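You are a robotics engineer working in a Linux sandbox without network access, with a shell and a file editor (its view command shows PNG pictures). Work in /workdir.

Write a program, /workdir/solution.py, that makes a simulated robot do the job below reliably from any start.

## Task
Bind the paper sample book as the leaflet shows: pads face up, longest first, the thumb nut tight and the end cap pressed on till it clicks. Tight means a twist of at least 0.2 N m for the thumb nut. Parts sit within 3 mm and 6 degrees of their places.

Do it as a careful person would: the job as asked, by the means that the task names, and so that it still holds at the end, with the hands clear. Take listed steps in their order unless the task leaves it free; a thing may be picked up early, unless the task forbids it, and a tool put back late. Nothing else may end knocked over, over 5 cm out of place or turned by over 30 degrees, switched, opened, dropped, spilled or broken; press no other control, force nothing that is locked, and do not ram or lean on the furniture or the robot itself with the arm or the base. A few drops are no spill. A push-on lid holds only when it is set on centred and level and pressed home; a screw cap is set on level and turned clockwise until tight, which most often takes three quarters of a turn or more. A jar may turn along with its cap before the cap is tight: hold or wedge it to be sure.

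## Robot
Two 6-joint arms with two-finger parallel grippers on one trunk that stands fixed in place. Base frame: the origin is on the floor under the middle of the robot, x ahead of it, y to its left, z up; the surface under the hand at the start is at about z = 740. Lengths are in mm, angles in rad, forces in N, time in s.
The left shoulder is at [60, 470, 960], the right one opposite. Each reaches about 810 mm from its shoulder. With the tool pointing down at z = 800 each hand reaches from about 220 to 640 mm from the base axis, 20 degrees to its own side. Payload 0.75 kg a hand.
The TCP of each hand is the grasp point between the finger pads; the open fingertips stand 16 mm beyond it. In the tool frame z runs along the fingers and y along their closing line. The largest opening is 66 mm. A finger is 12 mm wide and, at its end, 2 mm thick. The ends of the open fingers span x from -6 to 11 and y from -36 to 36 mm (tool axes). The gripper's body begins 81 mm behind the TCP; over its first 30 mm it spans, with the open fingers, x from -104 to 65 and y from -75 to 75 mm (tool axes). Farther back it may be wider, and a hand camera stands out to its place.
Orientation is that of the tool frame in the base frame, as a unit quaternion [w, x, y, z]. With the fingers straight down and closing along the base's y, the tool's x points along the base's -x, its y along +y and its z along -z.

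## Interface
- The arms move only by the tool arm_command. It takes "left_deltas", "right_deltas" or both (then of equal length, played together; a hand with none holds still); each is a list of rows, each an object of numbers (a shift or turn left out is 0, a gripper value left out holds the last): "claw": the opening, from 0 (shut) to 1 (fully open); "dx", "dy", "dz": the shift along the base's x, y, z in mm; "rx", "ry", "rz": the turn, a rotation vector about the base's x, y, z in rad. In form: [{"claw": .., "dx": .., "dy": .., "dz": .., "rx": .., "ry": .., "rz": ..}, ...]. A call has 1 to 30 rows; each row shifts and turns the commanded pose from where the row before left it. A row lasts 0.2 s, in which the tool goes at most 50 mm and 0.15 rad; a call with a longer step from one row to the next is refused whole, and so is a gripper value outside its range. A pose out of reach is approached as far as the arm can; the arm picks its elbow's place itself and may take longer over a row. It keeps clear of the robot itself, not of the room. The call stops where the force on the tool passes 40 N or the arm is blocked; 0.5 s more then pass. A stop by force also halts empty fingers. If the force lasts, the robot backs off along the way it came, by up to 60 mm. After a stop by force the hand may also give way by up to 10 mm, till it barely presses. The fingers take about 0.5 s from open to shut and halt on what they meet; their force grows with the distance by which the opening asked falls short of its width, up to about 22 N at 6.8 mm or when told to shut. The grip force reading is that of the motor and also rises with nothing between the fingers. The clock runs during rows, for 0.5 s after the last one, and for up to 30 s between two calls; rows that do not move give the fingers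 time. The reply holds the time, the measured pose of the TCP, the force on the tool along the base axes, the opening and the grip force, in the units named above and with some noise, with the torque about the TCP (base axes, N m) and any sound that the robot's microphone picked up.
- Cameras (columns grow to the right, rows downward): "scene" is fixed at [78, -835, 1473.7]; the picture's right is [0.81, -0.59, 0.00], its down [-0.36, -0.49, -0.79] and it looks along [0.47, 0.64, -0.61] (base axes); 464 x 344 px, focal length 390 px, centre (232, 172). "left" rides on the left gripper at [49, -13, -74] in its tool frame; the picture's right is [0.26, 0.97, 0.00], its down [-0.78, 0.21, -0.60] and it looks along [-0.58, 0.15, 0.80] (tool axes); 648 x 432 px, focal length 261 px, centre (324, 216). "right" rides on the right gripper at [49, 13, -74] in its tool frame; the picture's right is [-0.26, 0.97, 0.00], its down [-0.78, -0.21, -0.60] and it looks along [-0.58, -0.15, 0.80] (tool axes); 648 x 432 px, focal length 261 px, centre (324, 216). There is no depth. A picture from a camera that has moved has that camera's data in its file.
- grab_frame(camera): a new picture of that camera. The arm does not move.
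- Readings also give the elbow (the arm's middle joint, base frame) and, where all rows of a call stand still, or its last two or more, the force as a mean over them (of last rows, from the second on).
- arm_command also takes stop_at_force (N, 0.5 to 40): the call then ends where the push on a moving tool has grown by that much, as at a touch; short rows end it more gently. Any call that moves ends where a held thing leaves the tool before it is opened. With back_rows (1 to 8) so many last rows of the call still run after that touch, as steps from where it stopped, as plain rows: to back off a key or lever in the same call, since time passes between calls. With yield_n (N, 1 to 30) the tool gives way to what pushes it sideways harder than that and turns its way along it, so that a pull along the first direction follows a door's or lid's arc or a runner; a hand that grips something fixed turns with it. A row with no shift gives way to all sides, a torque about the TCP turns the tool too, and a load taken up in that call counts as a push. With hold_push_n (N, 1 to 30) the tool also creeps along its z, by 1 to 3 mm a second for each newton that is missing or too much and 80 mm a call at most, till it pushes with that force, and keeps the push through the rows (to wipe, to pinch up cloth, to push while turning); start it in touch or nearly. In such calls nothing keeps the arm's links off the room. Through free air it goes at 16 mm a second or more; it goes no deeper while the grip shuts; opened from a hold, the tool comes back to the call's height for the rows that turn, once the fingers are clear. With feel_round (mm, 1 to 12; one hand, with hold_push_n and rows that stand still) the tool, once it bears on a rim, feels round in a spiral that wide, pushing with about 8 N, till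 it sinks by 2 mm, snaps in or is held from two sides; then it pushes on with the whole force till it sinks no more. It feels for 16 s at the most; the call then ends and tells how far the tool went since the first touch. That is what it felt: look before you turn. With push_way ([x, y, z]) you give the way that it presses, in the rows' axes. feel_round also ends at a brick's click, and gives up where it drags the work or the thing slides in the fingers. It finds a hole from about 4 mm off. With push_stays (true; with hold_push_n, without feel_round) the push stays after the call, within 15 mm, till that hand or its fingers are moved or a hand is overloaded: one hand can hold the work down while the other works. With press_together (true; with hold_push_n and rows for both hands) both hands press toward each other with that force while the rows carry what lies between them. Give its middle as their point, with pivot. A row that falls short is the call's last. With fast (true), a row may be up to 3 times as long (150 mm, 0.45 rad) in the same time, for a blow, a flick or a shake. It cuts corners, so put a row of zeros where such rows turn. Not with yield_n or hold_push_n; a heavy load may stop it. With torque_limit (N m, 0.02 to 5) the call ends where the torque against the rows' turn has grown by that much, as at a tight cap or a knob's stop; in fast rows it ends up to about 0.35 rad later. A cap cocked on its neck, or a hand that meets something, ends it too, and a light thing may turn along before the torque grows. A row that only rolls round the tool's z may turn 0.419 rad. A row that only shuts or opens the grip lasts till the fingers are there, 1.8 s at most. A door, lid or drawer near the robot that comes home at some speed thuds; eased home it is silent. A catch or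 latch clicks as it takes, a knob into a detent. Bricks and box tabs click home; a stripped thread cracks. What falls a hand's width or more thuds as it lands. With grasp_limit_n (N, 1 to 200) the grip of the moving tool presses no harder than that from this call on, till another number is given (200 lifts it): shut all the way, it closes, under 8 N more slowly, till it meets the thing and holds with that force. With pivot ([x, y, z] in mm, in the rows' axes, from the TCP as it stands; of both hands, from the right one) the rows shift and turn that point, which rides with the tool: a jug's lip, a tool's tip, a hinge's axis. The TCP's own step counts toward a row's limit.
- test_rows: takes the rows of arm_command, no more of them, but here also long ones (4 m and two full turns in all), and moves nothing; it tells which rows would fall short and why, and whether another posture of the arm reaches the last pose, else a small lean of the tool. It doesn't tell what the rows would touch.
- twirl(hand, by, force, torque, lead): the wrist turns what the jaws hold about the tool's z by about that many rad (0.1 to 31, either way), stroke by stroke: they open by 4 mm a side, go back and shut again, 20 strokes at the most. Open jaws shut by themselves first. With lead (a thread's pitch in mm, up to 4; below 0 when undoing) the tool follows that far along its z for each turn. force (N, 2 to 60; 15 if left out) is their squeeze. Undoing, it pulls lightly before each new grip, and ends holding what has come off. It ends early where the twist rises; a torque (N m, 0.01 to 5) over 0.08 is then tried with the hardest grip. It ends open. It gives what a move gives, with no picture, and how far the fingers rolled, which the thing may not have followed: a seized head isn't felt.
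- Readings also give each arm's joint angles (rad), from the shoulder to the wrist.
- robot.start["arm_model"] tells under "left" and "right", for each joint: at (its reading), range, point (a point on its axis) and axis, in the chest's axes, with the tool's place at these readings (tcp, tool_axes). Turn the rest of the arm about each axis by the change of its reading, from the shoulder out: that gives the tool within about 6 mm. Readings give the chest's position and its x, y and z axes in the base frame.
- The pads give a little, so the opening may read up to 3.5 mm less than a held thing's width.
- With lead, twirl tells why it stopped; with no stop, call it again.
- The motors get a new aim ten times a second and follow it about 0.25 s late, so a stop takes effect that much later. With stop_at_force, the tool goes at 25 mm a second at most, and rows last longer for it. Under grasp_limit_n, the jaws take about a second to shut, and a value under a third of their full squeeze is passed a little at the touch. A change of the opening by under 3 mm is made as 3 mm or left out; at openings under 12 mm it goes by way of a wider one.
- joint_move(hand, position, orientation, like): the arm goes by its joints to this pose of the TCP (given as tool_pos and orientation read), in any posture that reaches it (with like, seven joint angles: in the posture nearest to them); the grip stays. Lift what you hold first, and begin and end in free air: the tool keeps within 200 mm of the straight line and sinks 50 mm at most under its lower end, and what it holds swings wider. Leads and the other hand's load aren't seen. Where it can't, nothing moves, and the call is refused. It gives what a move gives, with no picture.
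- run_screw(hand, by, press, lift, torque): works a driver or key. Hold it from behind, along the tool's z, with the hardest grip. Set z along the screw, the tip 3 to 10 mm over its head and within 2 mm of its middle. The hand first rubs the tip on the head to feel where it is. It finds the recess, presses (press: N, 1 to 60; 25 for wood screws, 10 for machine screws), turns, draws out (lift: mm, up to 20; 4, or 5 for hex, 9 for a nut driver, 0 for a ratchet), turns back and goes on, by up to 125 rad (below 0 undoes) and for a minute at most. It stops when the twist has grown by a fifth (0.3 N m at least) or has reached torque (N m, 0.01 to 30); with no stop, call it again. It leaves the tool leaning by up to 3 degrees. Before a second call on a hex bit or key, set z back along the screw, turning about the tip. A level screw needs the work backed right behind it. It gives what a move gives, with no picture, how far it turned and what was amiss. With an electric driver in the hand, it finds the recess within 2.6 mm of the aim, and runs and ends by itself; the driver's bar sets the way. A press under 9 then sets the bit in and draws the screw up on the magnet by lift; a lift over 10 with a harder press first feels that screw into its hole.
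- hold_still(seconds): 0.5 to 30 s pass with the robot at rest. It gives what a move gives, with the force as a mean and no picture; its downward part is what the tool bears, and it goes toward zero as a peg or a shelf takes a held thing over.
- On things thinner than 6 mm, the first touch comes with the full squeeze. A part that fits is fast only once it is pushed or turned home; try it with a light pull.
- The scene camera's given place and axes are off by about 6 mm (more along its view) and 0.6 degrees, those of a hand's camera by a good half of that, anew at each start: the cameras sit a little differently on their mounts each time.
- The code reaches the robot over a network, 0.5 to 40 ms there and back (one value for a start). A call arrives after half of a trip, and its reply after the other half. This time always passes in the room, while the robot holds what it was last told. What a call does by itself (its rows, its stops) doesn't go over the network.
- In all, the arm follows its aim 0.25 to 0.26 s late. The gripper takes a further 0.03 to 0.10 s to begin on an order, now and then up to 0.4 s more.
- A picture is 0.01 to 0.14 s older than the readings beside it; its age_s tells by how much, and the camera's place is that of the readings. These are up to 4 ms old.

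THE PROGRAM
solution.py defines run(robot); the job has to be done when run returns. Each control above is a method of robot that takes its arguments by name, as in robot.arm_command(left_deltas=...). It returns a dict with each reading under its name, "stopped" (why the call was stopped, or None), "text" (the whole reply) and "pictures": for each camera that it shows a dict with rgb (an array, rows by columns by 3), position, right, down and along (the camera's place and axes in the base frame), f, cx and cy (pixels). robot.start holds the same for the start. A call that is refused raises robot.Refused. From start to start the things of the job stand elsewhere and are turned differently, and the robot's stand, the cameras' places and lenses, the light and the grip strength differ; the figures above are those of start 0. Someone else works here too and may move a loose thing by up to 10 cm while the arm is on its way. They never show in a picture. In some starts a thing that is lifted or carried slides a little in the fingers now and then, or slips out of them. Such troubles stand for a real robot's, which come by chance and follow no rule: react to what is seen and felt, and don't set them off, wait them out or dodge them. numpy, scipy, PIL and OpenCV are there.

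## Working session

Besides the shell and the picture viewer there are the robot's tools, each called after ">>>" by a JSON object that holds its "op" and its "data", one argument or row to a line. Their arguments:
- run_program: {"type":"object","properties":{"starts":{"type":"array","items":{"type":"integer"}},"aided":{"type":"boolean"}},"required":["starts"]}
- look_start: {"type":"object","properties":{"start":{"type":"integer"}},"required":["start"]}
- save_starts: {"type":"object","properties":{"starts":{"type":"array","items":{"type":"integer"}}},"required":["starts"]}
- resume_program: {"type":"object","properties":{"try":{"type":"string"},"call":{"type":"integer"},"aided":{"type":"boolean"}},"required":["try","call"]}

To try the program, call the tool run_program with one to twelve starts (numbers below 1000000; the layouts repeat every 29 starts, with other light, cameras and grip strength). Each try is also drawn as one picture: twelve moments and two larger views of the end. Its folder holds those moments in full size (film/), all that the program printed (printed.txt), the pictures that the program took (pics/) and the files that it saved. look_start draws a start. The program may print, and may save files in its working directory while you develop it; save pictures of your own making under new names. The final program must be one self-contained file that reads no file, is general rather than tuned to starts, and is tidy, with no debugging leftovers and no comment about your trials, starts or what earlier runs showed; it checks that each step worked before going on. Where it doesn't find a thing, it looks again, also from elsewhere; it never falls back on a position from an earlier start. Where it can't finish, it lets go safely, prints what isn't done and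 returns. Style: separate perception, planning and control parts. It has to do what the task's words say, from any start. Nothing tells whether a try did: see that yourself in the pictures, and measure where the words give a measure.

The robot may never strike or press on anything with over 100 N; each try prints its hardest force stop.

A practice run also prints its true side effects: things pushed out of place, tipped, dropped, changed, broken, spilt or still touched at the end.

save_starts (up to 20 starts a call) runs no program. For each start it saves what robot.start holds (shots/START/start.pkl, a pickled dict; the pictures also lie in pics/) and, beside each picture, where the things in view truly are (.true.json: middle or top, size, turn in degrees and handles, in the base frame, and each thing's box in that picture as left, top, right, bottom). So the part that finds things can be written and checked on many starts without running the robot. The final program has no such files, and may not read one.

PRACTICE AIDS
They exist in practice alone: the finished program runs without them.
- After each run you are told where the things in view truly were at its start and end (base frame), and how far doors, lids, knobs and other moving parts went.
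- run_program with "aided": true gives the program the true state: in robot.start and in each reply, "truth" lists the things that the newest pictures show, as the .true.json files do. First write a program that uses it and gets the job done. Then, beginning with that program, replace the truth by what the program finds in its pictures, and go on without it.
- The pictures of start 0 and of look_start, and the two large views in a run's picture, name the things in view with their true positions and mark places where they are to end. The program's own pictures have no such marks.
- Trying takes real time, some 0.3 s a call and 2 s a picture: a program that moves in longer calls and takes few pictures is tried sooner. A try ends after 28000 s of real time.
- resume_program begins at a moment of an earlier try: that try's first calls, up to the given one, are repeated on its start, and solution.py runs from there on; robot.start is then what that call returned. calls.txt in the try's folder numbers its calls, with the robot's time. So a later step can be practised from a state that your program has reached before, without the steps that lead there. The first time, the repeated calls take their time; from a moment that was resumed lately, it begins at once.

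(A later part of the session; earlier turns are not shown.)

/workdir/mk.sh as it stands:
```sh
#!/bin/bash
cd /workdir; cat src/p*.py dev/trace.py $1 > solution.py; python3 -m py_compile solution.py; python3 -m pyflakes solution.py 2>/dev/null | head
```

```bash
cd /workdir; cat src/p70_task.py
```

```text
# =============================================================================
# The job: each step is tried, checked, and tried again where it went wrong.
# =============================================================================

PARKED = {"left": shift(290.0, 500.0, 1000.0) @ DOWN, "right": shift(290.0, -500.0, 1000.0) @ DOWN}
STROKE = 1.5 * np.pi  # an odd number of quarter turns, so that each new grip centres the nut the other way
TIGHT = 0.3  # N m; half as much again as is asked for, since the readings are rough


class Stuck(Exception):
    """The job cannot go on."""


class Binder:
    def __init__(self, robot):
        start = robot.start
        self.robot = robot
        self.world = World({hand: Chain(start["arm_model"][hand], start["chest position"]) for hand in PARKED})
        self.arms = {hand: Arm(robot, hand, self.world) for hand in PARKED}
        self.eyes = Eyes(robot, self.world, self.arms)
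        self.planner = Planner(self.world, self.eyes)
        self.to_do = list(PARTS)
        self.presses = dict.fromkeys(PARTS, 12.0)  # how far under a part's top the soft arm aims to slide it

    # ----- getting about -----

    def travel(self, arm, tool, slack=8.0):
        for _ in range(6):  # the joints' friction alone may stop a swing
            if all(arm.swing(q) for q in self.planner.path(arm, arm.chain.solve(tool)[0])):
                if length(difference(arm.tool(), tool)[:3]) > slack:
                    arm.move(tool, 120.0, free=False)
                return
            arm.move(self.planner.raised(arm.chain, arm.tool(), min(1050.0, arm.tool()[2, 3] + 50.0)), free=False)
        raise Stuck(f"the {arm.hand} arm's way is blocked")

    def rise(self, arm):
        """Goes straight up till the hand, and what it holds, is above the posts."""
        top = TABLE + BASE + TALL_POST + 36.0
        if arm.tool()[2, 3] < top - 3.0:
            arm.move(self.planner.raised(arm.chain, arm.tool(), top), 120.0, free=False)

    def park(self, arm):
        if length(arm.tool()[:3, 3] - PARKED[arm.hand][:3, 3]) > 60.0:
            self.travel(arm, PARKED[arm.hand], 50.0)

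    def use(self, hand):
        """The arm to work with, once the other is out of its way."""
        for arm in self.arms.values():
            if arm.hand != hand:
                self.park(arm)
        return self.arms[hand]

    def let_go(self, arm, opening=FULL_OPENING):
        arm.held = None
        arm.set_opening(opening)

    # ----- finding things -----

    def sweep(self, wanted, shifted=0.0, whole=False):
        """Looks over the table, strip by strip, till the wanted things are found."""
        taken = []
        for hand, tool in self.planner.sweep(shifted, [arm.hand for arm in self.arms.values() if arm.held]):
            arm = self.use(hand)
            self.travel(arm, tool, 50.0)
            picture = self.eyes.picture(arm)
            self.eyes.survey(arm, picture, THINGS)
            taken += [] if arm.held else [(arm, arm.q, picture)]
            if not whole and all(thing in self.world.poses for thing in wanted):
                break
        for arm, q, picture in taken:
            picture.camera = arm.chain.tool(q) @ self.world.mounts[arm.hand]
            self.eyes.floor.note(picture)

    def find(self, thing):
        for shifted in (0.0, 60.0, -45.0):
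            if thing not in self.world.poses:
                self.sweep([thing], shifted)
            if thing not in self.world.poses and thing is not STAND:
                self.world.fallen.add(thing)
        if thing not in self.world.poses:
            raise Stuck(f"the {thing.name} is nowhere to be seen")

    def looks(self, arm, thing, near=None, close=True):
        """Pictures that show a thing: a close one, then two from farther off and from different sides."""
        if not arm.held and arm.opening < FULL_OPENING - 5.0:
            arm.set_opening(FULL_OPENING)
        tried = []
        for wide in (False, True, True)[not close:]:
            views = [T for T in self.planner.views(arm, thing, near, wide=wide)
                     if all(length(difference(T, other)[3:]) > 0.9 for other in tried)]
            if views:
                tried += views[:wide]
                self.travel(arm, views[0])
                picture = self.eyes.picture(arm)
                if self.eyes.locate(arm, picture, thing, strict=wide):
                    yield picture

    def inspect(self, arm, thing, near=None, close=True):
        """A picture that shows a thing; without one, the thing counts as lost."""
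        picture = next(self.looks(arm, thing, near, close), None)
        if picture is None:
            self.world.forget(thing)
        return picture

    def seek(self, arm, part, last):
        """Looks for a part that has fallen from a pose."""
        self.world.fallen.add(part)
        self.world.put(part, level(*last[:2, 3], TABLE, heading(last)), World.UNKNOWN)
        self.inspect(arm, part, close=False)

    # ----- moving things -----

    def haul(self, arm, goal):
        """Moves against a drag, which makes the soft arm trail."""
        trail = arm.move(goal, 40.0, free=False)[:2]
        if 3.0 < length(trail) < 25.0:
            arm.move(shift(*-trail) @ goal, 40.0, free=False)

    def bring_stand(self):
        """Makes sure that a hand reaches the posts."""
        for _ in range(5):
            self.find(STAND)
            if any(self.planner.can_bind(hand, self.world.poses[STAND]) for hand in self.arms):
                return
            if not self.move_stand():
                break
        raise Stuck("the stand's posts are out of reach")

    def move_stand(self, wanted=None):
        """Drags the stand within reach, and clear of wanted tool poses; tells whether there is a way to."""
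        plan = self.planner.drag(wanted)
        if plan is None:
            return False
        arm = self.use(plan[0])
        if self.inspect(arm, STAND, plan[1]):
            plan = self.planner.drag(wanted)
            if plan and plan[0] == arm.hand:
                self.drag_stand(arm, *plan[1:])
        return True

    def drag_stand(self, arm, tool, step, end):
        arm.set_opening(24.0)
        self.travel(arm, backed(tool, HOVER))
        self.straddle(arm, tool)
        arm.set_opening(0.0)
        if arm.opening > POST.size[0] / 2:
            self.haul(arm, shift(*step) @ arm.tool())
            self.world.put(STAND, end, [5.0, 5.0, 1.0, 0.01, 0.01, 0.5])
        arm.set_opening(24.0)
        arm.move(backed(arm.tool(), HOVER), free=False)
        self.inspect(arm, STAND)

    def look_round(self, arm, part, near):
        """A picture of a part, in which its neighbours and the rests about it are found too."""
        picture = self.inspect(arm, part, near)
        if picture:
            self.eyes.survey(arm, picture, [thing for thing in self.world.poses if thing is not part])
            self.eyes.rails = picture.rails()
        return picture

    def free(self, part, waiting):
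        """Sees to a part that no hand can take: the stand gets out of its way, or it is slid to a better place."""
        if part.body.round or self.planner.pull(part, waiting) is None:
            wanted = self.planner.hindered(part)
            if wanted is not None and not self.planner.serves(self.world.poses[STAND], wanted) and self.move_stand(wanted):
                return
        hand, touch = self.planner.fingertips_on(part)
        arm, before = self.use(hand), self.world.poses[part]
        self.world.loosen(part, [5.0] * 3 + [0.1] * 3)
        if self.look_round(arm, part, touch) and length(difference(self.world.poses[part], before)[:2]) < 20.0:
            plan = self.planner.pull(part, waiting)
            if plan and plan.blocker:
                self.attempt(plan.blocker, (*waiting, part))
            elif plan and plan.hand == arm.hand:
                self.pull(arm, part, plan)

    def pull(self, arm, part, plan):
        """Slides a part with the fingertips on its top; where they slip, they press harder the next time."""
        goal = shift(*plan.step) @ self.world.poses[part]
        arm.set_opening(plan.opening)
        self.travel(arm, shift(z=25.0) @ plan.tool)
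        arm.move(shift(z=8.0) @ plan.tool, 50.0)
        arm.move(shift(z=-3.0) @ plan.tool, 30.0, free=False)
        self.haul(arm, shift(*plan.step) @ shift(z=-self.presses[part]) @ plan.tool)
        arm.move(shift(z=30.0) @ arm.tool(), free=False)
        self.world.put(part, goal, [8.0, 8.0, 1.0, 0.01, 0.01, 0.1])
        self.planner.setbacks.pop(part, None)
        if self.inspect(arm, part) and length(difference(self.world.poses[part], goal)[:2]) > length(plan.step) / 2:
            self.presses[part] = min(self.presses[part] + 6.0, 24.0)

    def approach(self, arm, part, route, to_posts):
        """Goes over a part and looks at it and its neighbours from there; gives the route that then holds."""
        if not self.look_round(arm, part, self.world.poses[part] @ route.grasp.tool):
            return None
        for _ in range(4):
            route = self.planner.route(part, [arm.hand], to_posts, route.grasp)
            if route is None:
                break
            hover = backed(self.world.poses[part] @ route.grasp.tool, HOVER)
            gap = difference(hover, arm.tool())
            if length(gap[:3]) < 25.0 and length(gap[3:]) < 0.2:
                return route
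            self.travel(arm, hover)
            if not self.eyes.locate(arm, self.eyes.picture(arm), part):
                return route
        return None

    def straddle(self, arm, tool):
        """Brings the open fingers down round a part; tells whether they got there."""
        if length(arm.move(backed(tool, 14.0))[:3]) > 15.0:
            return False
        for _ in range(3):
            if length(arm.move(backed(tool, 7.0), 40.0)[:2]) < 2.0:
                break
        high = arm.move(tool, 30.0, free=False)[2]
        if high > 1.0:
            arm.lower(min(high, 6.0))
        return (arm.tool() - tool)[2, 3] < 3.5

    def pick(self, arm, part, grasp):
        """Takes up a part; tells whether it sits in the fingers."""
        lay = self.world.poses[part]
        on_another = carry(lay, part.hull())[:, 2].min() > REST + 5.0
        tool = shift(z=2.5 * on_another) @ lay @ grasp.tool
        if grasp.opening < arm.opening - 3.0:
            arm.set_opening(grasp.opening)
        if self.straddle(arm, tool):
            arm.set_opening(0.0)
            if -2.5 < grasp.width - arm.opening < 5.0:
                self.world.forget(part)
                self.world.floors[part] = TABLE
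                arm.held, arm.grip = part, inverse(arm.tool()) @ lay
                arm.grip[1, 3] = inverse(grasp.tool)[1, 3]
                arm.move(self.planner.lifted(arm), free=False)
                if self.eyes.measure_grip(arm, self.eyes.picture(arm)) or part.body.round:
                    return True
                arm.move(tool, 40.0, free=False)
            self.let_go(arm, grasp.opening)
        arm.move(backed(tool, HOVER), free=False)
        self.world.put(part, lay, [8.0] * 3 + [0.1] * 3)
        return False

    def put_down(self, arm, spot):
        """Sets the held part on a spot; one that has swung round in the fingers may end any way up."""
        part, grip = arm.held, arm.grip
        self.travel(arm, shift(z=35.0) @ spot @ inverse(grip))
        steady = self.eyes.measure_grip(arm, self.eyes.picture(arm)) and length(difference(arm.grip, grip)[3:]) < 0.15
        tool = spot @ inverse(arm.grip if steady else grip)
        arm.move(shift(z=10.0) @ tool, free=steady)
        arm.move(shift(z=0.3) @ tool, 30.0, free=False)
        self.world.put(part, arm.tool() @ arm.grip, [3.0] * 3 + [0.03] * 3)
        self.let_go(arm, arm.opening + 20.0)
        arm.move(backed(arm.tool(), HOVER), free=False)
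        if not steady or slope(spot) > 0.1 or part in self.world.fallen:
            self.seek(arm, part, spot)

    def set_aside(self, arm):
        """Puts the held part down on a free spot, so that it can be taken anew."""
        self.rise(arm)
        spot = self.planner.aside(self.use(arm.hand))
        if spot is None:
            raise Stuck(f"there is no room to put the {arm.held.name} down")
        self.put_down(arm, spot)

    # ----- binding -----

    def over_posts(self, arm, height, aside=(0.0, 0.0), turn=0.0):
        """The tool pose that has the held part in line with the posts, at a height over the base."""
        seat = self.world.poses[STAND] @ level(*aside, height, turn)
        if arm.held.body.round:
            return self.planner.upright(arm.hand, seat[:3, 3], 0.0) @ shift(*-arm.grip[:3, 3])
        return seat @ inverse(arm.grip)

    def offset(self, arm):
        """The held part's pose in the stand's frame."""
        return inverse(self.world.poses[STAND]) @ arm.tool() @ arm.grip

    def on_post(self, arm, height=TALL_POST - 2.3, hole=0):
        """Whether the tall post passes through the held part, and one of its holes is below a height."""
        T = self.offset(arm)
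        return (length(T[:2, 3]) < min(9.0, 0.45 * arm.held.size[1]) and slope(T) < 0.2
                and T[2, 3] + hole * POST_PITCH * T[2, 0] < height)

    def reached(self, arm, height, hole=0):
        """Looks whether the held part has got down the posts to a height, and where that has left the stand."""
        picture = self.eyes.picture(arm)
        self.eyes.measure_grip(arm, picture)
        self.eyes.follow_stand(arm, picture, self.offset(arm)[:2, 3] * self.on_post(arm))
        return self.on_post(arm, height + 2.2, hole)

    def aim(self, arm):
        """Sees the stand and the held part in one picture, from just beside the posts; tells whether it can go on."""
        for attempt in range(6):
            tools = np.array([self.over_posts(arm, TALL_POST + high, far * way[:2])
                              for high in (22.0, 36.0) for far in (14.0, 28.0, 45.0, 70.0) for way in circle(8)])
            views = self.planner.views(arm, STAND, self.over_posts(arm, TALL_POST), tools)
            if not views:
                break
            self.travel(arm, views[attempt % len(views)], 5.0)
            picture = self.eyes.picture(arm)
            gripped = self.eyes.measure_grip(arm, picture) or arm.held.body.round
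            if gripped and self.eyes.confirm(arm, picture, STAND):
                ends = np.array([self.over_posts(arm, z) for z in (TALL_POST + 8.0, release_height(arm.held, arm.grip))])
                return slope(ends[0] @ DOWN) < 0.64 and np.isfinite(strain(arm.chain, ends, 8.0)).all()
            if attempt % 2:
                if not gripped:
                    break
                helper = next(hand for hand in self.arms if hand != arm.hand)
                self.inspect(self.use(helper), STAND, close=False)
                self.find(STAND)
                self.use(arm.hand)
        return False

    def line_up(self, arm):
        """Brings the held part to where a turn of the shoulder alone sets it on the tall post."""
        goal, hole = self.over_posts(arm, TALL_POST), arm.grip[:3, 3]
        q = arm.chain.solve(goal)[0]
        q[1] += 8.0 / arm.chain.jacobian(q)[2, 1]
        low = TALL_POST + 8.0 - self.offset(arm)[2, 3]
        if low > 0.0:
            arm.move(shift(z=low + 4.0) @ arm.tool(), free=False)
        arm.move(arm.chain.tool(q), 60.0)
        for allowed in np.linspace(0.5, 1.0, 5):
            wrist = arm.turns_to(goal, hole) * [0, 0, 0, 1, 1, 1]
            miss = length(arm.chain.jacobian(arm.q)[:3] @ wrist)
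            if miss > 3.5 or self.offset(arm)[2, 3] < TALL_POST + 2.5:
                arm.move(arm.chain.tool(q), 30.0)
            elif miss > allowed:
                arm.turn(wrist)
            else:
                break

    def mounted(self, arm):
        """Whether the held part looks to be on the tall post and, but for the cap, slides on down it."""
        if not self.reached(arm, TALL_POST - 4.5):
            return False
        if arm.held is CAP or self.on_post(arm, TALL_POST - 10.0):
            return True
        return arm.move(self.over_posts(arm, TALL_POST - 14.0), 40.0, free=False)[2] < 7.5

    def mount(self, arm):
        """Gets the held part's hole onto the tall post: by sight, and by feel where that is not enough."""
        for _ in range(3):
            if not self.aim(arm):
                return False
            self.line_up(arm)
            arm.lower(self.offset(arm)[2, 3] - TALL_POST + 4.5)
            short = self.offset(arm)[2, 3] - TALL_POST
            if short > 0.8:  # the joint's friction has held it back
                arm.lower(2.0 * short + 9.0)
            if self.mounted(arm):
                return True
            arm.feel_round()
            if self.mounted(arm):
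                return True
            self.rise(arm)
        return False

    def thread(self, arm):
        """Brings a pad, the cover or the plate from the tall post's tip down both posts."""
        past, aside, turns = SHORT_POST - 4.5, np.zeros(2), [0.0, 0.0, 0.03, -0.03, 0.065, -0.065]
        through = self.on_post(arm, past, 1)
        while not through:
            if not (turns and self.on_post(arm)):
                return False
            turn = turns.pop(0)
            arm.move(self.over_posts(arm, SHORT_POST + 4.0, aside, turn), 50.0, free=False)
            arm.move(self.over_posts(arm, SHORT_POST - 7.0, aside, turn), 20.0, free=False)
            through = self.reached(arm, past, 1)
            aside = np.clip(aside - self.offset(arm)[:2, 3], -1.5, 1.5)
            if not through and self.on_post(arm, SHORT_POST + 4.0):
                arm.feel_round()
                through = self.reached(arm, past, 1)
        if arm.move(self.over_posts(arm, release_height(arm.held, arm.grip)), 50.0, free=False)[2] > 10.0:
            arm.feel_round()
        return True

    def slip_on(self, arm):
        """Brings the nut down to just over the thread."""
        if not self.on_post(arm, THREAD_START + 12.0):
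            arm.move(self.over_posts(arm, THREAD_START + 2.0), 30.0, free=False)
        return True

    def press_on(self, arm):
        """Presses the cap home, harder and harder till it clicks."""
        arm.lower(max(0.0, self.offset(arm)[2, 3] - SEATS[CAP]))
        for force in (10.0, 16.0, 23.0, 30.0):
            if "snap" not in arm.heard:
                arm.press(force)
        return "snap" in arm.heard

    def regrip(self, arm, nut):
        """Shuts the fingers on the nut where it is seen near a guess, in the stand's frame; gives that pose."""
        for _ in range(3):
            picture = self.eyes.picture(arm)
            self.eyes.follow_stand(arm, picture)
            seen = self.eyes.on_stand(arm, picture, NUT, nut, [2.0, 2.0, 3.0] + [0.005] * 3)
            nut = shift(*seen.pose[:3, 3]) if seen else nut
            goal = self.planner.upright(arm.hand, carry(self.world.poses[STAND] @ nut, NUT_GRIP * UP), arm.q[5])
            if np.abs(difference(goal, arm.tool())[:3]).max() < 1.5:
                break
            arm.move(goal, 30.0)
        arm.relax(0.3)
        arm.set_opening(0.0)
        return nut if NUT.size[0] - arm.opening < 8.0 else None

    def stroke(self, arm, friction):
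        """Turns the nut clockwise through one stroke, in small steps while it bears; tells whether it is tight."""
        while arm.q[5] < STROKE / 2 - 0.1 and not arm.roll(STROKE / 2 - arm.q[5], torque_limit=0.12):
            twists = []
            while arm.q[5] < STROKE / 2 + 0.45 and (len(twists) < 4 or np.mean(twists[-4:]) > 0.1):
                arm.roll(0.03)
                twists.append(arm.twist() - friction)
                if sum(twists[-3:]) / 3 > TIGHT or sum(twists[-12:]) / 12 > 0.8 * TIGHT:
                    return True
                if len(twists) > 30:
                    return False
        return False

    def tighten(self, arm):
        """Screws down the nut that lies loose on the thread; tells whether it was there."""
        nut, frictions = shift(z=THREAD_START), []
        for _ in range(20):
            arm.relax()
            arm.roll(-STROKE / 2 - arm.q[5], 0.4)
            frictions.append(-arm.twist())
            nut = self.regrip(arm, nut)
            tight = nut is not None and self.stroke(arm, max(0.0, np.mean(frictions)))
            seated = tight and nut[2, 3] < SEATS[NUT] + 2.5
            if tight and not seated:  # it binds on the thread: back off and start it anew
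                arm.roll(-STROKE / 2 - arm.q[5])
            self.let_go(arm, NUT.size[0] + 18.0)
            if seated or nut is None:
                return seated
        raise Stuck("the thumb nut does not get tight")

    def check_seat(self, arm, part):
        """Looks whether a pad, the cover or the plate lies in its place on the stand, face up."""
        for picture in self.looks(arm, STAND):
            seen = self.eyes.on_stand(arm, picture, part, self.eyes.bound[part], [0.5, 0.5, 2.0, 0.02, 0.02, 0.02])
            if seen and in_place(part, seen.pose):
                if seen.side < 0:
                    self.eyes.bound[part] = part.turned_over(seen.pose)
                return seen.side >= 0
        return False

    def finish(self, arm):
        """Lets go of a part that is on the posts and sees it home; tells whether it is."""
        part = arm.held
        self.let_go(arm, part.size[1] + 19.0)
        self.eyes.bound[part] = shift(z=SEATS[part])
        home = self.tighten(arm) if part is NUT else part is not CAP or "snap" in arm.heard
        self.rise(arm)
        if home and (part.body.round or self.check_seat(arm, part)):
            return True
        stand = self.world.poses[STAND]
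        self.world.put(part, stand @ self.eyes.bound.pop(part), World.UNKNOWN)
        if self.inspect(arm, part) and not part.body.round and in_place(part, inverse(stand) @ self.world.poses[part]):
            self.world.forget(part)
            self.eyes.bound[part] = shift(z=SEATS[part])
        return part in self.eyes.bound

    def recover(self, arm):
        """Sees to a part that has left the fingers; tells whether it ends in its place."""
        if STAND in self.world.poses and self.on_post(arm):
            return self.finish(arm)
        part, last = arm.held, arm.tool() @ arm.grip
        self.let_go(arm)
        self.seek(arm, part, last)
        return False

    def attempt(self, part, waiting=()):
        """Takes a part one stage on: nearer, to a handier spot, or to its place; tells whether it is there.

        Where other parts are waiting for it to be out of their way, it goes to a free spot only.
        """
        self.bring_stand()
        self.find(part)
        planned = self.planner.route(part, list(self.arms), not waiting)
        if planned is None:
            self.free(part, waiting)
            return False
        arm = self.use(planned.hand)
        route = self.approach(arm, part, planned, not waiting)
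        if route is None or not self.pick(arm, part, route.grasp):
            self.planner.setbacks.setdefault(part, []).append(route or planned)
            return False
        self.planner.setbacks.pop(part, None)
        if route.spot is not None:
            self.put_down(arm, route.spot)
            return False
        arm.heard = ""
        if self.mount(arm) and {NUT: self.slip_on, CAP: self.press_on}.get(part, self.thread)(arm):
            return self.finish(arm)
        self.set_aside(arm)
        return False

    def bind(self, part):
        for _ in range(16):
            try:
                home = self.attempt(part)
            except Dropped as drop:
                home = self.recover(*drop.args)
            if home:
                return
        raise Stuck(f"the {part.name} would not go on")

    def work(self):
        self.sweep(THINGS, whole=True)
        while self.to_do:
            self.bind(self.to_do[0])
            del self.to_do[0]

    def withdraw(self):
        """Puts down what is still held and takes the hands away."""
        for arm in self.arms.values():
            with suppress(Stuck, Dropped):
                if arm.held:
                    self.set_aside(arm)
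            with suppress(Stuck, Dropped):
                self.rise(arm)
                self.park(arm)


def run(robot):
    binder = Binder(robot)
    try:
        binder.work()
    except Stuck as trouble:
        print(f"Stopped, because {trouble}. Not done: {', '.join(part.name for part in binder.to_do)}.")
    else:
        print("The book is bound.")
    finally:
        binder.withdraw()
```

```bash
cd /workdir; ./mk.sh dev/x_flip2.py; wc -l solution.py; cat dev/trace.py; cat dev/sm.py
```

```text
2355 solution.py


# ---- development only ----
import pickle as _pickle, time as _time, functools as _ft, traceback as _tb
np.set_printoptions(precision=2,suppress=True,linewidth=200)
class Recorder:
    def __init__(s,robot):
        s._r=robot; s.start=robot.start; s.Refused=robot.Refused; s.log=[('start',{},robot.start,0.)]; s.t=0; s.notes=[]; s.moves=[]; s.seen={}
    def __getattr__(s,name):
        f=getattr(s._r,name)
        def call(**kw):
            try: r=f(**kw)
            except s.Refused as e:
                s.log.append((name,kw,'refused: '+str(e),0)); note('REFUSED',name,str(e)[:150]); raise
            s.log.append((name,kw,r,_time.process_time())); s.t=r.get('time_s',s.t)
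            ex=[l for l in r.get('text','').split('\n') if l and not l.startswith(('left','right','chest','time','stops so','truth'))]
            if ex and name!='grab_frame': note('!',name,*ex)
            for t in r.get('truth',[]):
                c=np.r_[t['centre'],t['yaw'],t['tilt']];n=t['name']
                if not any(k in n for k in('sample','cover','clamp p','thumb','end cap')): continue
                o=s.seen.get(n);s.seen[n]=c
                if o is not None and (np.abs(c-o)>[1.5,1.5,1.5,2.5,2.5]).any(): note('T',n.split()[0] if 'stand' not in n else 'stand',o,'->',c)
            return r
        return call
_R=None;_depth=[0]
def note(*a):
    _R.notes.append(f"{_R.t:6.1f} #{len(_R.log)-1:<4d}"+' '*_depth[0]+' '.join(_f(x) for x in a))
def _f(x):
    if isinstance(x,Thing): return x.name.split()[0]
    if isinstance(x,Arm): return x.hand[0].upper()
    if isinstance(x,Route): return f"route[{x.hand} c{x.cost:.1f} {_g(x.grasp)} {'' if x.spot is None else _f(x.spot)}]"
    if isinstance(x,Grasp): return _g(x)
    if isinstance(x,Pull): return f'pull[{x.hand} {_f(x.tool)} {x.step} {_f(x.blocker)}]'
    if isinstance(x,Sighting): return f"sh{x.share:.2f} sc{x.score:.2f} sp{x.spill:.2f} mk{x.marks:.2f}"
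    if isinstance(x,Picture): return 'pic'
    if isinstance(x,np.ndarray) and x.shape==(4,4): return f"({x[0,3]:.1f},{x[1,3]:.1f},{x[2,3]:.1f} y{np.degrees(heading(x)):.1f} s{np.degrees(min(slope(x),np.pi-slope(x))):.1f})"
    if isinstance(x,float): return f"{x:.2f}"
    if isinstance(x,(list,tuple)): return '['+' '.join(_f(y) for y in x[:5])+']'
    return str(x)
def _g(g):
    d=-g.tool[:3,2];return f"x{g.tool[0,3]:.0f} lean{np.degrees(np.arcsin(g.tool[2,0])):.0f} turn{np.degrees(np.arctan2(-g.tool[0,1],g.tool[1,1])):.0f} w{g.width:.0f}"
def _wrap(cls,name,after=None,enter=True):
    f=getattr(cls,name,None)
    if f is None: return
    def g(self,*a,**k):
        if enter: note('>',name,*a)
        _depth[0]+=1
        try: r=f(self,*a,**k)
        finally: _depth[0]-=1
        x=after(self,r,*a,**k) if after else [r]
        if x is not None and (after or r is not None): note('<',name,*x)
        return r
    setattr(cls,name,g)
_D=np.array([1,1,1,57.3,57.3,57.3])
for _n in 'bind sweep inspect drag_stand haul free move_stand pull approach pick recover put_down aim thread check_seat press_on set_aside turn_over restore_stand tighten withdraw'.split(): _wrap(Binder,_n)
_wrap(Binder,'line_up',lambda s,r,arm,*a,**k:[difference(s.offset(arm),np.eye(4))*_D],False)
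_wrap(Binder,'reached',lambda s,r,arm,h,*a,**k:[h,r,difference(s.offset(arm),np.eye(4))*_D if arm.held else ''],False)
_tn=Arm.turn
def _tn2(s,turns,*a,**k):
    q=s.q;_tn(s,turns,*a,**k);note('turn',(turns*1e3).round(1),'err',((s.q-q-turns)*1e3).round(1),s.chain.jacobian(q)[:3]@(s.q-q-turns))
Arm.turn=_tn2
import io as _io,os as _os
class _P(_pickle.Pickler):
    def persistent_id(s,o):
        if isinstance(o,Thing): return 'T'+o.name
        if isinstance(o,Recorder): return 'R'
        if isinstance(o,Planner): return 'P'
        if isinstance(o,type) and globals().get(o.__name__) is o and o.__module__==World.__module__: return 'C'+o.__name__
class _U(_pickle.Unpickler):
    def persistent_load(s,i): return _R if i=='R' else None if i=='P' else globals()[i[1:]] if i[0]=='C' else {t.name:t for t in THINGS+[POST]}[i[1:]]
    def find_class(s,m,n): return globals()[n] if n in('World','Arm','Eyes','Chain','Floor','Route','Grasp') else super().find_class(m,n)
def checkpoint(B,name):
    b=_io.BytesIO();_P(b).dump(dict(vars(B)));import zlib;open(f'cp_{name}.pkl','wb').write(zlib.compress(b.getvalue(),1));note('checkpoint',name)
def restore(path):
    B=Binder.__new__(Binder);vars(B).update(_U(_io.BytesIO(__import__('zlib').decompress(open(path,'rb').read()))).load());B.planner=Planner(B.world,B.eyes);return B
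_bd=Binder.bind
def _bd2(s,part):
    if part not in s.eyes.bound: checkpoint(s,part.name.split()[0])
    return _bd(s,part)
Binder.bind=_bd2
_wrap(World,'observe',lambda s,r,hand,th,g:[hand[0],th,g,s.poses[th]],False)
_wrap(Arm,'set_opening',lambda s,r,o:[s,float(o),s.opening] if o==0 else None,False)
_wrap(Arm,'move',lambda s,r,goal,*a,**k:[s,goal,r*_D,s.reply[s.hand+'_force']],False)
_mg=Eyes.measure_grip
def _mg2(s,arm,pic,*a,**k):
    g0=arm.grip;r=_mg(s,arm,pic,*a,**k);note('grip',r,difference(inverse(g0)@arm.grip,np.eye(4))*_D,'tip',carry(inverse(arm.grip),FINGERTIP));return r
Eyes.measure_grip=_mg2
_ln=Arm.learn
def _ln2(s,aim,way):
    _R.moves.append((s.hand,len(_R.log)-1,s._before,aim,way,s.q,s.lag.copy()));_ln(s,aim,way)
Arm.learn=_ln2
_fo=Arm.follow
def _fo2(s,*a,**k):
    s._before=s.q;return _fo(s,*a,**k)
Arm.follow=_fo2
_wrap(Planner,'pull',None,False);_wrap(Arm,'feel_round');_wrap(Eyes,'on_stand',lambda s,r,arm,pic,part,*a:[part,None if r is None else difference(r.pose,np.eye(4))*_D,r and r.side],False)
_wrap(Arm,'roll',lambda s,r,a,*x,**k:[float(a),r,s.q[5],s.twist(),s.opening],False)
_wrap(Arm,'press',lambda s,r,f:[f,s.tool(),s.reply[s.hand+'_force'],s.heard],False)
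_ft0=Picture.fit
def _ft2(s,thing,*a):
    r=_ft0(s,thing,*a)
    if _VERBOSE and r: note('  fit',thing,r,r.pose)
    return r
_VERBOSE=False
Picture.fit=_ft2
_run=run
def run(robot):
    global _R
    _R=Recorder(robot)
    try: _run(_R)
    except Exception: note(_tb.format_exc());print(_tb.format_exc()[-600:])
    finally:
        open('notes.txt','w').write('\n'.join(_R.notes)+'\n')
        _pickle.dump(_R.seen,open('seen.pkl','wb'));_pickle.dump(_R.log,open('log.pkl','wb'));_pickle.dump(_R.moves,open('moves.pkl','wb'));print('cpu',round(_time.process_time()))
"""summary of runs: verdict from the truth, retries and anomalies"""
import sys,re,glob,pickle,numpy as np,os
np.set_printoptions(precision=1,suppress=True,linewidth=200)
ORD='white pink yellow blue green orange purple cream red cover clamp thumb end'.split()
LEN=[168,157,146,135,124,113,102,91,80,70,56]
def verdict(d):
    last=pickle.load(open(d+'/seen.pkl','rb')) if os.path.exists(d+'/seen.pkl') else None
    if not last: return '?'
    g={('stand' if 'stand' in k else k.split()[0]):v for k,v in last.items()};S=g['stand'];a=np.radians(S[3]);R=np.array([[np.cos(a),np.sin(a)],[-np.sin(a),np.cos(a)]]);bad=[]
    Z=[757.5+7*k for k in range(9)]+[819.5,825,835,853];X=[l/2-14 for l in LEN]+[0,0]
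    for n,x,z in zip(ORD,X,Z):
        if n not in g: bad.append(n+'?');continue
        p=g[n];e=np.r_[R@(p[:2]-S[:2])+[70.2-x,0],p[2]-z];y=(p[3]-S[3]+180)%360-180
        if n=='clamp': y=(y+90)%180-90
        if n in('thumb','end'): y=0
        if np.abs(e).max()>3.0 or abs(y)>4 or p[4]>4 or (n=='end' and p[2]>853): bad.append(f'{n}{e}y{y}t{p[4]}')
    return 'OK' if not bad else 'BAD '+' '.join(bad[:3])+(' ...' if len(bad)>3 else '')
for pat in sys.argv[1:]:
  for d in sorted(glob.glob(f'/workdir/runs/{pat}*'),key=lambda d:(d.split('/')[-1][:3],int(d.split('start')[1]))):
    N=open(d+'/notes.txt').read().split('\n');part=None;ev=[];cnt={};picks=-99
    for l in N:
        m=re.match(r'\s*([\d.]+) #(\d+) *(.*)',l)
        if not m:
            if 'Error' in l: ev.append(l)
            continue
        i,t=m.group(2),m.group(3)
        def add(x): ev.append(f'{part}#{i}:{x}')
        if t.startswith('> bind'): part=t.split()[2][:3];picks=0
        if t.startswith('> pick'):
            picks+=1
            if picks>2: add('pick%d'%picks)
        if t.startswith('< reached') and 'False' in t: add('miss'+t.split()[2][:2])
        if t.startswith(('> sweep','> pull','> drag','> feel','> set_aside','> turn_over','> restore','> recover')) and part: add(t.split()[1])
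        if t.startswith('< aim False') or t.startswith('< check_seat False'): add(t.split()[1]+'F')
        if t.startswith('grip False'): add('gripF')
        if t.startswith('grip True'):
            v=np.array(re.search(r'\[(.*?)\]',t).group(1).split(),float)
            if np.abs(v[:3]).max()>3.0 or np.abs(v[3:]).max()>4: add(f'slid{np.abs(v[:3]).max():.0f}mm{np.abs(v[3:]).max():.0f}deg')
        if t.startswith('!') and not any(k in t for k in('snap','torque grew','since the first')): add(t[2:90].replace('arm_command','').replace('the commanded pose is now the measured one',''))
        if t.startswith('T '):
            n=t.split()[1];o,c=[np.array(x.split(),float) for x in re.findall(r'\[(.*?)\]',t)]
            if (n[:3]!=part and np.abs(o-c)[:3].max()>6 and (n=='stand' or c[2]<757 and o[2]<757 and n!='white')) or (c[4]>30 and o[4]<=30 and c[2]<775): add(f'T {n}{o}->{c}')
    print(d.split('/')[-1],N[-2].split()[0],verdict(d),open(d+'/printed.txt').read().strip().replace('\n',' | ')[-200:]);print('    ','; '.join(ev[:40]))
```

>>> {"op": "run_program", "data": {
  "starts": [58,59,60,61,62,63],
  "aided": true
}}

```text
start 58: the program ran to its end; ended at 1230 s after 918 calls; force stops 0; side effects: none; picture: runs/040_start58/film.png
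truly, at the start (base frame, mm): sample book stand middle [445.0, -105.0, 797.0], turned 80.0 degrees; white sample pad middle [470.0, 132.0, 755.0], turned -74.0 degrees; pink sample pad middle [675.0, -292.0, 755.0], turned -92.0 degrees; yellow sample pad middle [506.0, -299.0, 755.0], turned -86.0 degrees; blue sample pad middle [553.0, 151.0, 755.0], turned -79.0 degrees; green sample pad middle [387.0, 113.0, 755.0], turned -74.0 degrees; orange sample pad middle [590.0, -295.0, 755.0], turned -92.0 degrees; purple sample pad middle [582.0, 341.0, 755.0], turned -96.0 degrees; cream sample pad middle [457.0, -491.0, 755.0], turned -93.0 degrees; red sample pad middle [751.0, 317.0, 755.0], turned -95.0 degrees; cover board middle [666.0, 329.0, 754.0], turned -95.0 degrees; clamp plate middle [548.0, -567.0, 743.0], turned -32.0 degrees; thumb nut middle [603.0, -182.0, 747.0], turned 75.0 degrees; end cap middle [425.0, -283.0, 748.0], turned -155.0 degrees; slat rest middle [470.0, 132.0, 746.0], turned -77.0 degrees; slat rest middle [590.0, -295.0, 746.0], turned -88.0 degrees
truly, at the end (base frame, mm): sample book stand middle [444.0, -107.0, 797.0], turned 77.0 degrees; white sample pad middle [444.0, -108.0, 757.0], turned 77.0 degrees; pink sample pad middle [444.0, -112.0, 764.0], turned 77.0 degrees; yellow sample pad middle [441.0, -118.0, 771.0], turned 77.0 degrees; blue sample pad middle [440.0, -122.0, 778.0], turned 77.0 degrees; green sample pad middle [439.0, -129.0, 785.0], turned 78.0 degrees; orange sample pad middle [438.0, -134.0, 792.0], turned 78.0 degrees; purple sample pad middle [437.0, -140.0, 799.0], turned 78.0 degrees; cream sample pad middle [436.0, -145.0, 806.0], turned 78.0 degrees; red sample pad middle [435.0, -150.0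, 813.0], turned 77.0 degrees; cover board middle [434.0, -154.0, 819.0], turned 77.0 degrees; clamp plate middle [432.0, -162.0, 825.0], turned -102.0 degrees; slat rest middle [543.0, -493.0, 746.0], turned -91.0 degrees; slat rest middle [590.0, -295.0, 746.0], turned -88.0 degrees
The book is bound.
cpu 126

start 59: the program ran to its end; ended at 1164 s after 899 calls; force stops 0; side effects: none; picture: runs/040_start59/film.png
truly, at the start (base frame, mm): sample book stand middle [456.0, -201.0, 797.0], turned 174.0 degrees; white sample pad middle [521.0, 17.0, 755.0], turned -79.0 degrees; pink sample pad middle [662.0, -407.0, 755.0], turned -94.0 degrees; yellow sample pad middle [492.0, -407.0, 755.0], turned -88.0 degrees; blue sample pad middle [605.0, 28.0, 755.0], turned -84.0 degrees; green sample pad middle [437.0, 5.0, 755.0], turned -79.0 degrees; orange sample pad middle [577.0, -407.0, 755.0], turned -94.0 degrees; purple sample pad middle [388.0, 202.0, 755.0], turned -74.0 degrees; cream sample pad middle [458.0, -584.0, 755.0], turned -111.0 degrees; red sample pad middle [553.0, 243.0, 755.0], turned -73.0 degrees; cover board middle [470.0, 223.0, 754.0], turned -73.0 degrees; clamp plate middle [386.0, -427.0, 743.0], turned -142.0 degrees; thumb nut middle [645.0, 172.0, 747.0], turned 82.0 degrees; slat rest middle [521.0, 17.0, 746.0], turned -82.0 degrees; slat rest middle [470.0, 223.0, 746.0], turned -76.0 degrees; slat rest middle [577.0, -407.0, 746.0], turned -90.0 degrees
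truly, at the end (base frame, mm): sample book stand middle [456.0, -202.0, 797.0], turned 174.0 degrees; white sample pad middle [457.0, -201.0, 757.0], turned 174.0 degrees; pink sample pad middle [462.0, -203.0, 764.0], turned 174.0 degrees; yellow sample pad middle [467.0, -204.0, 771.0], turned 174.0 degrees; blue sample pad middle [473.0, -204.0, 778.0], turned 174.0 degrees; green sample pad middle [478.0, -205.0, 785.0], turned 174.0 degrees; orange sample pad middle [483.0, -205.0, 792.0], turned 174.0 degrees; purple sample pad middle [490.0, -205.0, 799.0], turned 173.0 degrees; cream sample pad middle [495.0, -205.0, 806.0], turned 173.0 degrees; red sample pad middle [500.0, -206.0, 813.0], turned 173.0 degrees; cover board middle [506.0, -207.0, 819.0], turned 174.0 degrees; clamp plate middle [513.0, -208.0, 825.0], turned -7.0 degrees; thumb nut middle [526.0, -210.0, 835.0], turned 119.0 degrees; end cap middle [526.0, -210.0, 853.0], turned -111.0 degrees; slat rest middle [538.0, -611.0, 746.0], turned -109.0 degrees; slat rest middle [576.0, -407.0, 746.0], turned -90.0 degrees
The book is bound.
cpu 83

start 60: the program ran to its end; ended at 1378 s after 1069 calls; force stops 0; side effects: none; picture: runs/040_start60/film.png
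truly, at the start (base frame, mm): sample book stand middle [467.0, -72.0, 797.0], turned 4.0 degrees; white sample pad middle [518.0, 105.0, 755.0], turned -105.0 degrees; pink sample pad middle [670.0, -286.0, 755.0], turned -82.0 degrees; yellow sample pad middle [504.0, -321.0, 755.0], turned -76.0 degrees; blue sample pad middle [599.0, 78.0, 755.0], turned -110.0 degrees; green sample pad middle [437.0, 132.0, 755.0], turned -105.0 degrees; orange sample pad middle [587.0, -303.0, 755.0], turned -82.0 degrees; purple sample pad middle [421.0, 320.0, 755.0], turned -58.0 degrees; cream sample pad middle [415.0, -487.0, 755.0], turned -98.0 degrees; red sample pad middle [569.0, 405.0, 755.0], turned -57.0 degrees; cover board middle [495.0, 362.0, 754.0], turned -57.0 degrees; clamp plate middle [662.0, -504.0, 743.0], turned -97.0 degrees; thumb nut middle [585.0, -204.0, 747.0], turned 29.0 degrees; slat rest middle [518.0, 105.0, 746.0], turned -108.0 degrees; slat rest middle [587.0, -303.0, 746.0], turned -78.0 degrees; slat rest middle [500.0, -496.0, 746.0], turned -96.0 degrees
truly, at the end (base frame, mm): sample book stand middle [464.0, -74.0, 797.0], turned 6.0 degrees; white sample pad middle [464.0, -73.0, 757.0], turned 6.0 degrees; pink sample pad middle [458.0, -74.0, 764.0], turned 7.0 degrees; yellow sample pad middle [453.0, -74.0, 771.0], turned 7.0 degrees; blue sample pad middle [447.0, -75.0, 778.0], turned 7.0 degrees; green sample pad middle [443.0, -77.0, 785.0], turned 5.0 degrees; orange sample pad middle [436.0, -77.0, 792.0], turned 6.0 degrees; purple sample pad middle [432.0, -78.0, 799.0], turned 5.0 degrees; cream sample pad middle [426.0, -78.0, 806.0], turned 5.0 degrees; red sample pad middle [421.0, -78.0, 813.0], turned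 5.0 degrees; cover board middle [415.0, -80.0, 819.0], turned 6.0 degrees; clamp plate middle [409.0, -80.0, 825.0], turned -174.0 degrees; thumb nut middle [395.0, -81.0, 835.0], turned 20.0 degrees; slat rest middle [500.0, -496.0, 746.0], turned -96.0 degrees; slat rest middle [495.0, 362.0, 746.0], turned -60.0 degrees; slat rest middle [587.0, -303.0, 746.0], turned -78.0 degrees
The book is bound.
cpu 107

start 61: the program ran to its end; ended at 811 s after 586 calls; force stops 24, the hardest at 60 N; side effects: none; picture: runs/040_start61/film.png
truly, at the start (base frame, mm): sample book stand middle [565.0, -16.0, 797.0], turned -178.0 degrees; white sample pad middle [471.0, 169.0, 755.0], turned -69.0 degrees; pink sample pad middle [657.0, -236.0, 755.0], turned -107.0 degrees; yellow sample pad middle [492.0, -199.0, 755.0], turned -101.0 degrees; blue sample pad middle [552.0, 195.0, 755.0], turned -74.0 degrees; green sample pad middle [390.0, 142.0, 755.0], turned -69.0 degrees; orange sample pad middle [574.0, -217.0, 755.0], turned -107.0 degrees; purple sample pad middle [420.0, 453.0, 755.0], turned -117.0 degrees; cream sample pad middle [553.0, -411.0, 755.0], turned -85.0 degrees; red sample pad middle [569.0, 371.0, 755.0], turned -116.0 degrees; cover board middle [494.0, 412.0, 754.0], turned -116.0 degrees; clamp plate middle [334.0, -486.0, 743.0], turned 75.0 degrees; thumb nut middle [328.0, 5.0, 747.0], turned 41.0 degrees; end cap middle [576.0, 49.0, 748.0], turned -115.0 degrees; slat rest middle [471.0, 169.0, 746.0], turned -72.0 degrees; slat rest middle [574.0, -217.0, 746.0], turned -103.0 degrees
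truly, at the end (base frame, mm): sample book stand middle [372.0, -71.0, 797.0], turned -174.0 degrees; white sample pad middle [408.0, 230.0, 743.0], turned 150.0 degrees; pink sample pad middle [293.0, -361.0, 743.0], turned -65.0 degrees; yellow sample pad middle [385.0, -350.0, 743.0], turned 117.0 degrees; blue sample pad middle [303.0, 150.0, 743.0], turned 90.0 degrees; green sample pad middle [352.0, 364.0, 743.0], turned -30.0 degrees; orange sample pad middle [574.0, -217.0, 755.0], turned -107.0 degrees; purple sample pad middle [303.0, -189.0, 743.0], turned -90.0 degrees; cream sample pad middle [472.0, -501.0, 743.0], turned -89.0 degrees; red sample pad middle [325.0, 485.0, 743.0], turned 60.0 degrees; cover board middle [498.0, 82.0, 742.0], turned -141.0 degrees; clamp plate middle [334.0, -486.0, 743.0], turned 75.0 degrees; thumb nut middle [328.0, 5.0, 747.0], turned 41.0 degrees; end cap middle [576.0, 49.0, 748.0], turned -115.0 degrees; slat rest middle [494.0, 412.0, 746.0], turned -119.0 degrees; slat rest middle [637.0, -401.0, 746.0], turned -83.0 degrees
Stopped, because the white pad would not go on. Not done: white pad, pink pad, yellow pad, blue pad, green pad, orange pad, purple pad, cream pad, red pad, cover board, clamp plate, thumb nut, end cap.
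cpu 168

start 62: the program ran to its end; ended at 1243 s after 958 calls; force stops 1, the hardest at 40 N; side effects: none; picture: runs/040_start62/film.png
truly, at the start (base frame, mm): sample book stand middle [434.0, -246.0, 797.0], turned 173.0 degrees; white sample pad middle [473.0, 44.0, 755.0], turned -116.0 degrees; pink sample pad middle [671.0, -423.0, 755.0], turned -93.0 degrees; yellow sample pad middle [501.0, -426.0, 755.0], turned -87.0 degrees; blue sample pad middle [548.0, 3.0, 755.0], turned -121.0 degrees; green sample pad middle [399.0, 85.0, 755.0], turned -116.0 degrees; orange sample pad middle [586.0, -425.0, 755.0], turned -93.0 degrees; purple sample pad middle [391.0, 224.0, 755.0], turned -89.0 degrees; cream sample pad middle [449.0, -596.0, 755.0], turned -105.0 degrees; red sample pad middle [561.0, 220.0, 755.0], turned -88.0 degrees; cover board middle [476.0, 222.0, 754.0], turned -88.0 degrees; clamp plate middle [323.0, -481.0, 743.0], turned -46.0 degrees; thumb nut middle [624.0, -147.0, 747.0], turned -17.0 degrees; end cap middle [584.0, -210.0, 748.0], turned 112.0 degrees; green quoin middle [554.0, 690.0, 750.0], turned -95.0 degrees; red quoin middle [551.0, 770.0, 750.0], turned -85.0 degrees
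truly, at the end (base frame, mm): sample book stand middle [433.0, -249.0, 797.0], turned 172.0 degrees; white sample pad middle [434.0, -248.0, 757.0], turned 172.0 degrees; pink sample pad middle [439.0, -249.0, 764.0], turned 172.0 degrees; yellow sample pad middle [445.0, -250.0, 771.0], turned 172.0 degrees; blue sample pad middle [449.0, -251.0, 778.0], turned 172.0 degrees; green sample pad middle [456.0, -252.0, 785.0], turned 172.0 degrees; orange sample pad middle [461.0, -252.0, 792.0], turned 171.0 degrees; purple sample pad middle [467.0, -253.0, 799.0], turned 172.0 degrees; cream sample pad middle [472.0, -253.0, 806.0], turned 172.0 degrees; red sample pad middle [477.0, -254.0, 813.0], turned 172.0 degrees; cover board middle [481.0, -255.0, 819.0], turned 172.0 degrees; clamp plate middle [488.0, -256.0, 825.0], turned 172.0 degrees; thumb nut middle [502.0, -258.0, 835.0], turned -58.0 degrees; slat rest middle [531.0, -615.0, 746.0], turned -103.0 degrees; slat rest middle [586.0, -424.0, 746.0], turned -89.0 degrees; slat rest middle [476.0, 222.0, 746.0], turned -91.0 degrees
The book is bound.
cpu 134

start 63: the program ran to its end; ended at 1644 s after 1227 calls; force stops 0; side effects: none; picture: runs/040_start63/film.png
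truly, at the start (base frame, mm): sample book stand middle [420.0, -56.0, 797.0], turned 18.0 degrees; white sample pad middle [572.0, 114.0, 755.0], turned -91.0 degrees; pink sample pad middle [661.0, -264.0, 755.0], turned -102.0 degrees; yellow sample pad middle [492.0, -241.0, 755.0], turned -96.0 degrees; blue sample pad middle [657.0, 108.0, 755.0], turned -96.0 degrees; green sample pad middle [488.0, 120.0, 755.0], turned -91.0 degrees; orange sample pad middle [576.0, -253.0, 755.0], turned -102.0 degrees; purple sample pad middle [486.0, 259.0, 755.0], turned -88.0 degrees; cream sample pad middle [602.0, -459.0, 755.0], turned -97.0 degrees; red sample pad middle [656.0, 259.0, 755.0], turned -87.0 degrees; cover board middle [571.0, 259.0, 754.0], turned -87.0 degrees; clamp plate middle [768.0, -468.0, 755.0], turned 30.0 degrees; thumb nut middle [393.0, 55.0, 747.0], turned -43.0 degrees; end cap middle [661.0, -65.0, 748.0], turned -118.0 degrees; slat rest middle [572.0, 114.0, 746.0], turned -94.0 degrees; slat rest middle [571.0, 259.0, 746.0], turned -90.0 degrees
truly, at the end (base frame, mm): sample book stand middle [420.0, -55.0, 797.0], turned 17.0 degrees; white sample pad middle [420.0, -55.0, 757.0], turned 17.0 degrees; pink sample pad middle [415.0, -57.0, 764.0], turned 17.0 degrees; yellow sample pad middle [410.0, -59.0, 771.0], turned 17.0 degrees; blue sample pad middle [403.0, -59.0, 778.0], turned 19.0 degrees; green sample pad middle [399.0, -61.0, 785.0], turned 17.0 degrees; orange sample pad middle [394.0, -64.0, 792.0], turned 17.0 degrees; purple sample pad middle [388.0, -65.0, 799.0], turned 17.0 degrees; cream sample pad middle [383.0, -66.0, 806.0], turned 18.0 degrees; red sample pad middle [378.0, -68.0, 813.0],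 turned 18.0 degrees; cover board middle [373.0, -69.0, 819.0], turned 17.0 degrees; clamp plate middle [366.0, -72.0, 825.0], turned -163.0 degrees; thumb nut middle [353.0, -76.0, 835.0], turned -4.0 degrees; end cap middle [353.0, -76.0, 853.0], turned 62.0 degrees
The book is bound.
cpu 272
```

```bash
cd /workdir/dev; python3 sm.py 040 | sed 's/None#[0-9]*:T [^;]*; //g' | cut -c1-1800
```

```text
040_start58 1228.1 BAD green[-0.4 -0.1 -0.5]y1.0t180.0 The book is bound. | cpu 126
     pin#216:T orange[ 285. -168.  756.  120.    1.]->[ 285. -168.  745.  120.    1.]; pin#223:pull; yel#289:slid6mm2deg; blu#342:slid3mm0deg; red#532:pull; red#539:T cover[667. 329. 754. -95.   0.]->[625. 332. 754. -97.   0.]; red#568:T cover[331. -50. 753. -90.   0.]->[331. -50. 744. -90.   0.]; red#575:pull; red#619:pick3; cov#657:joint_move stopped (right hand): the held thing left the tool; the commanded pose is now; cov#657:T cover[331. -51. 775. -91.   0.]->[328.  16. 742.  89. 180.]; cov#657:recover; cov#698:pick3; cov#714:miss95; cov#714:feel_round; cla#745:miss95; cla#745:feel_round
040_start59 1162.1 OK The book is bound. | cpu 83
     whi#169:miss95; whi#169:feel_round; pin#182:pull; ora#419:miss95; ora#419:feel_round; red#550:check_seatF; red#587:pick3; cla#684:miss95; cla#684:feel_round
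040_start60 1376.2 OK The book is bound. | cpu 107
     pin#210:joint_move stopped (right hand): the held thing left the tool; the commanded pose is now; pin#210:T orange[ 584. -305.  907.  -82.    2.]->[ 486. -148.  743. -175.  180.]; pin#210:recover; pin#243:pull; pin#262:pick3; yel#341:miss68; yel#341:feel_round; blu#355:pull; blu#391:slid5mm0deg; blu#410: stopped in row 5 (right hand): the held thing left the tool; the commanded p; blu#410:recover; blu#422:pick3; gre#464:slid4mm0deg; gre#492:miss95; gre#492:feel_round; ora#507:pull; cre#658:check_seatF; cre#691:pick3; thu#916:miss95; thu#916:feel_round; end#1034:slid3mm0deg
040_start61 809.6 BAD white[ -67.1 -295.6  -14.5]y-36.0t0.0 pink[114.6 280.2 -21.5]y109.0t180.0 yellow[ 27.4 278.8 -28.5]y-69.0t180.0 ... cause the white pad would not go on. Not done: white pad, pink pad, yellow pad, blue pad, green pad, orange pad, purple pad, cream pad, red pad, cover board, clamp plate, thumb nut, end cap. | cpu 168
     whi#302:pull; whi#309: stopped in row 4 (left hand): the force on the tool passed its limit at 40 N; whi#320:pull; whi#327: stopped in row 5 (left hand): the force on the tool passed its limit at 40 N; whi#329: stopped in row 5 (left hand): the force on the tool passed its limit at 58 N; whi#339:pull; whi#346: stopped in row 5 (left hand): the force on the tool passed its limit at 40 N; whi#348: stopped in row 5 (left hand): the force on the tool passed its limit at 60 N; whi#358:pull; whi#365: stopped in row 5 (left hand): the force on the tool passed its limit at 53 N; whi#367: stopped in row 5 (left hand): the force on the tool passed its limit at 56 N; whi#377:pull; whi#384: stopped in row 5 (left hand): the force on the tool passed its limit at 52 N; whi#386: stopped in row 5 (left hand): the force on the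 tool passed its limit at 56 N; whi#396:pull; whi#403: stopped in row 6 (left hand): the force on the tool passed its limit at 40 N; whi#405: stopped in row 6 (left hand): the force on the tool passed its limit at 54 N; whi#415:pull; whi#422: stopped in row 6 (left hand): the force on the tool passed its limit at 40 N; whi#424: stopped in row 6 (left hand): the force on the tool passed its limit at 48 N; whi#433:pull; whi#440: stopped in row 6 (left hand): the force on the tool passed its limit at 40 N; whi#450:pull; whi#457: stopped in row 6 (left hand): the force on the tool passed its limit at 40 N; whi#457:T cover[ 494.   97.  742. -123.    0.]->[ 497.   88.  742. -133.    0.]; whi#467:pull; whi#474: stopped in row 6 (left hand): the force on the tool passed its limit at 56 N; whi#476: stopped in row 6 (left hand): the force on the tool passed its limit at 48 N; whi#485:pull; whi#492: stopped in row 6 (left hand): the force on the tool passed its limit at 
040_start62 1241.6 OK The book is bound. | cpu 134
     None#68: the left wrist leant on something, up to 6 N; None#69: the left wrist leant on something, up to 8 N; None#70: the left wrist leant on something, up to 7 N; pin#187:pull; pin#227:miss68; pin#227:feel_round; yel#251:joint_move stopped (right hand): the held thing left the tool; the commanded pose is now; yel#251:recover; yel#270: stopped in row 5 (right hand): the held thing left the tool; the commanded p; yel#270:recover; yel#281:pick3; yel#302:pick4; blu#348:slid6mm3deg; blu#365: stopped in row 1 (right hand): the force on the tool passed its limit at 40 ; gre#410:slid4mm0deg; gre#427: stopped in row 5 (right hand): the held thing left the tool; the commanded p; gre#427:recover; gre#437:pick3; gre#451:miss95; gre#451:feel_round; pur#505: stopped in row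 5 (right hand): the held thing left the tool; the commanded p; pur#505:recover; pur#536:check_seatF; pur#549:pick3; pur#573:pick4; pur#584:slid0mm6deg; red#650:slid4mm0deg; red#677:miss68; red#677:feel_round; cov#714: stopped in row 5 (right hand): the held thing left the tool; the commanded p; cov#714:recover; cov#721:sweep; cov#729:pick3; cov#735: stopped in row 5 (right hand): the held thing left the tool; the commanded p; cov#735:recover; cov#745:pick4; end#951:miss95; end#951:feel_round
040_start63 1642.1 OK The book is bound. | cpu 272
     whi#154:pull; whi#171:pull; whi#188:pull; whi#204:pull; whi#220:pull; whi#235:pull; whi#262:slid7mm3deg; whi#292:miss68; whi#292:feel_round; yel#368:joint_move stopped (right hand): the held thing left the tool; the commanded pose is now; yel#368:recover; yel#375:sweep; yel#419:slid0mm5deg; yel#432:pick3; blu#461:pull; ora#606:check_seatF; ora#640:pick3; ora#658:pick4; pur#695:joint_move stopped (left hand): the held thing left the tool; the commanded pose is now ; pur#695:recover; red#770:pull; cov#838:pull; cov#853:pull; cov#868:pull; cov#882:pull; cov#896:pull; cov#910:pull; cla#1023:slid1mm5deg; end#1191:gripF
```

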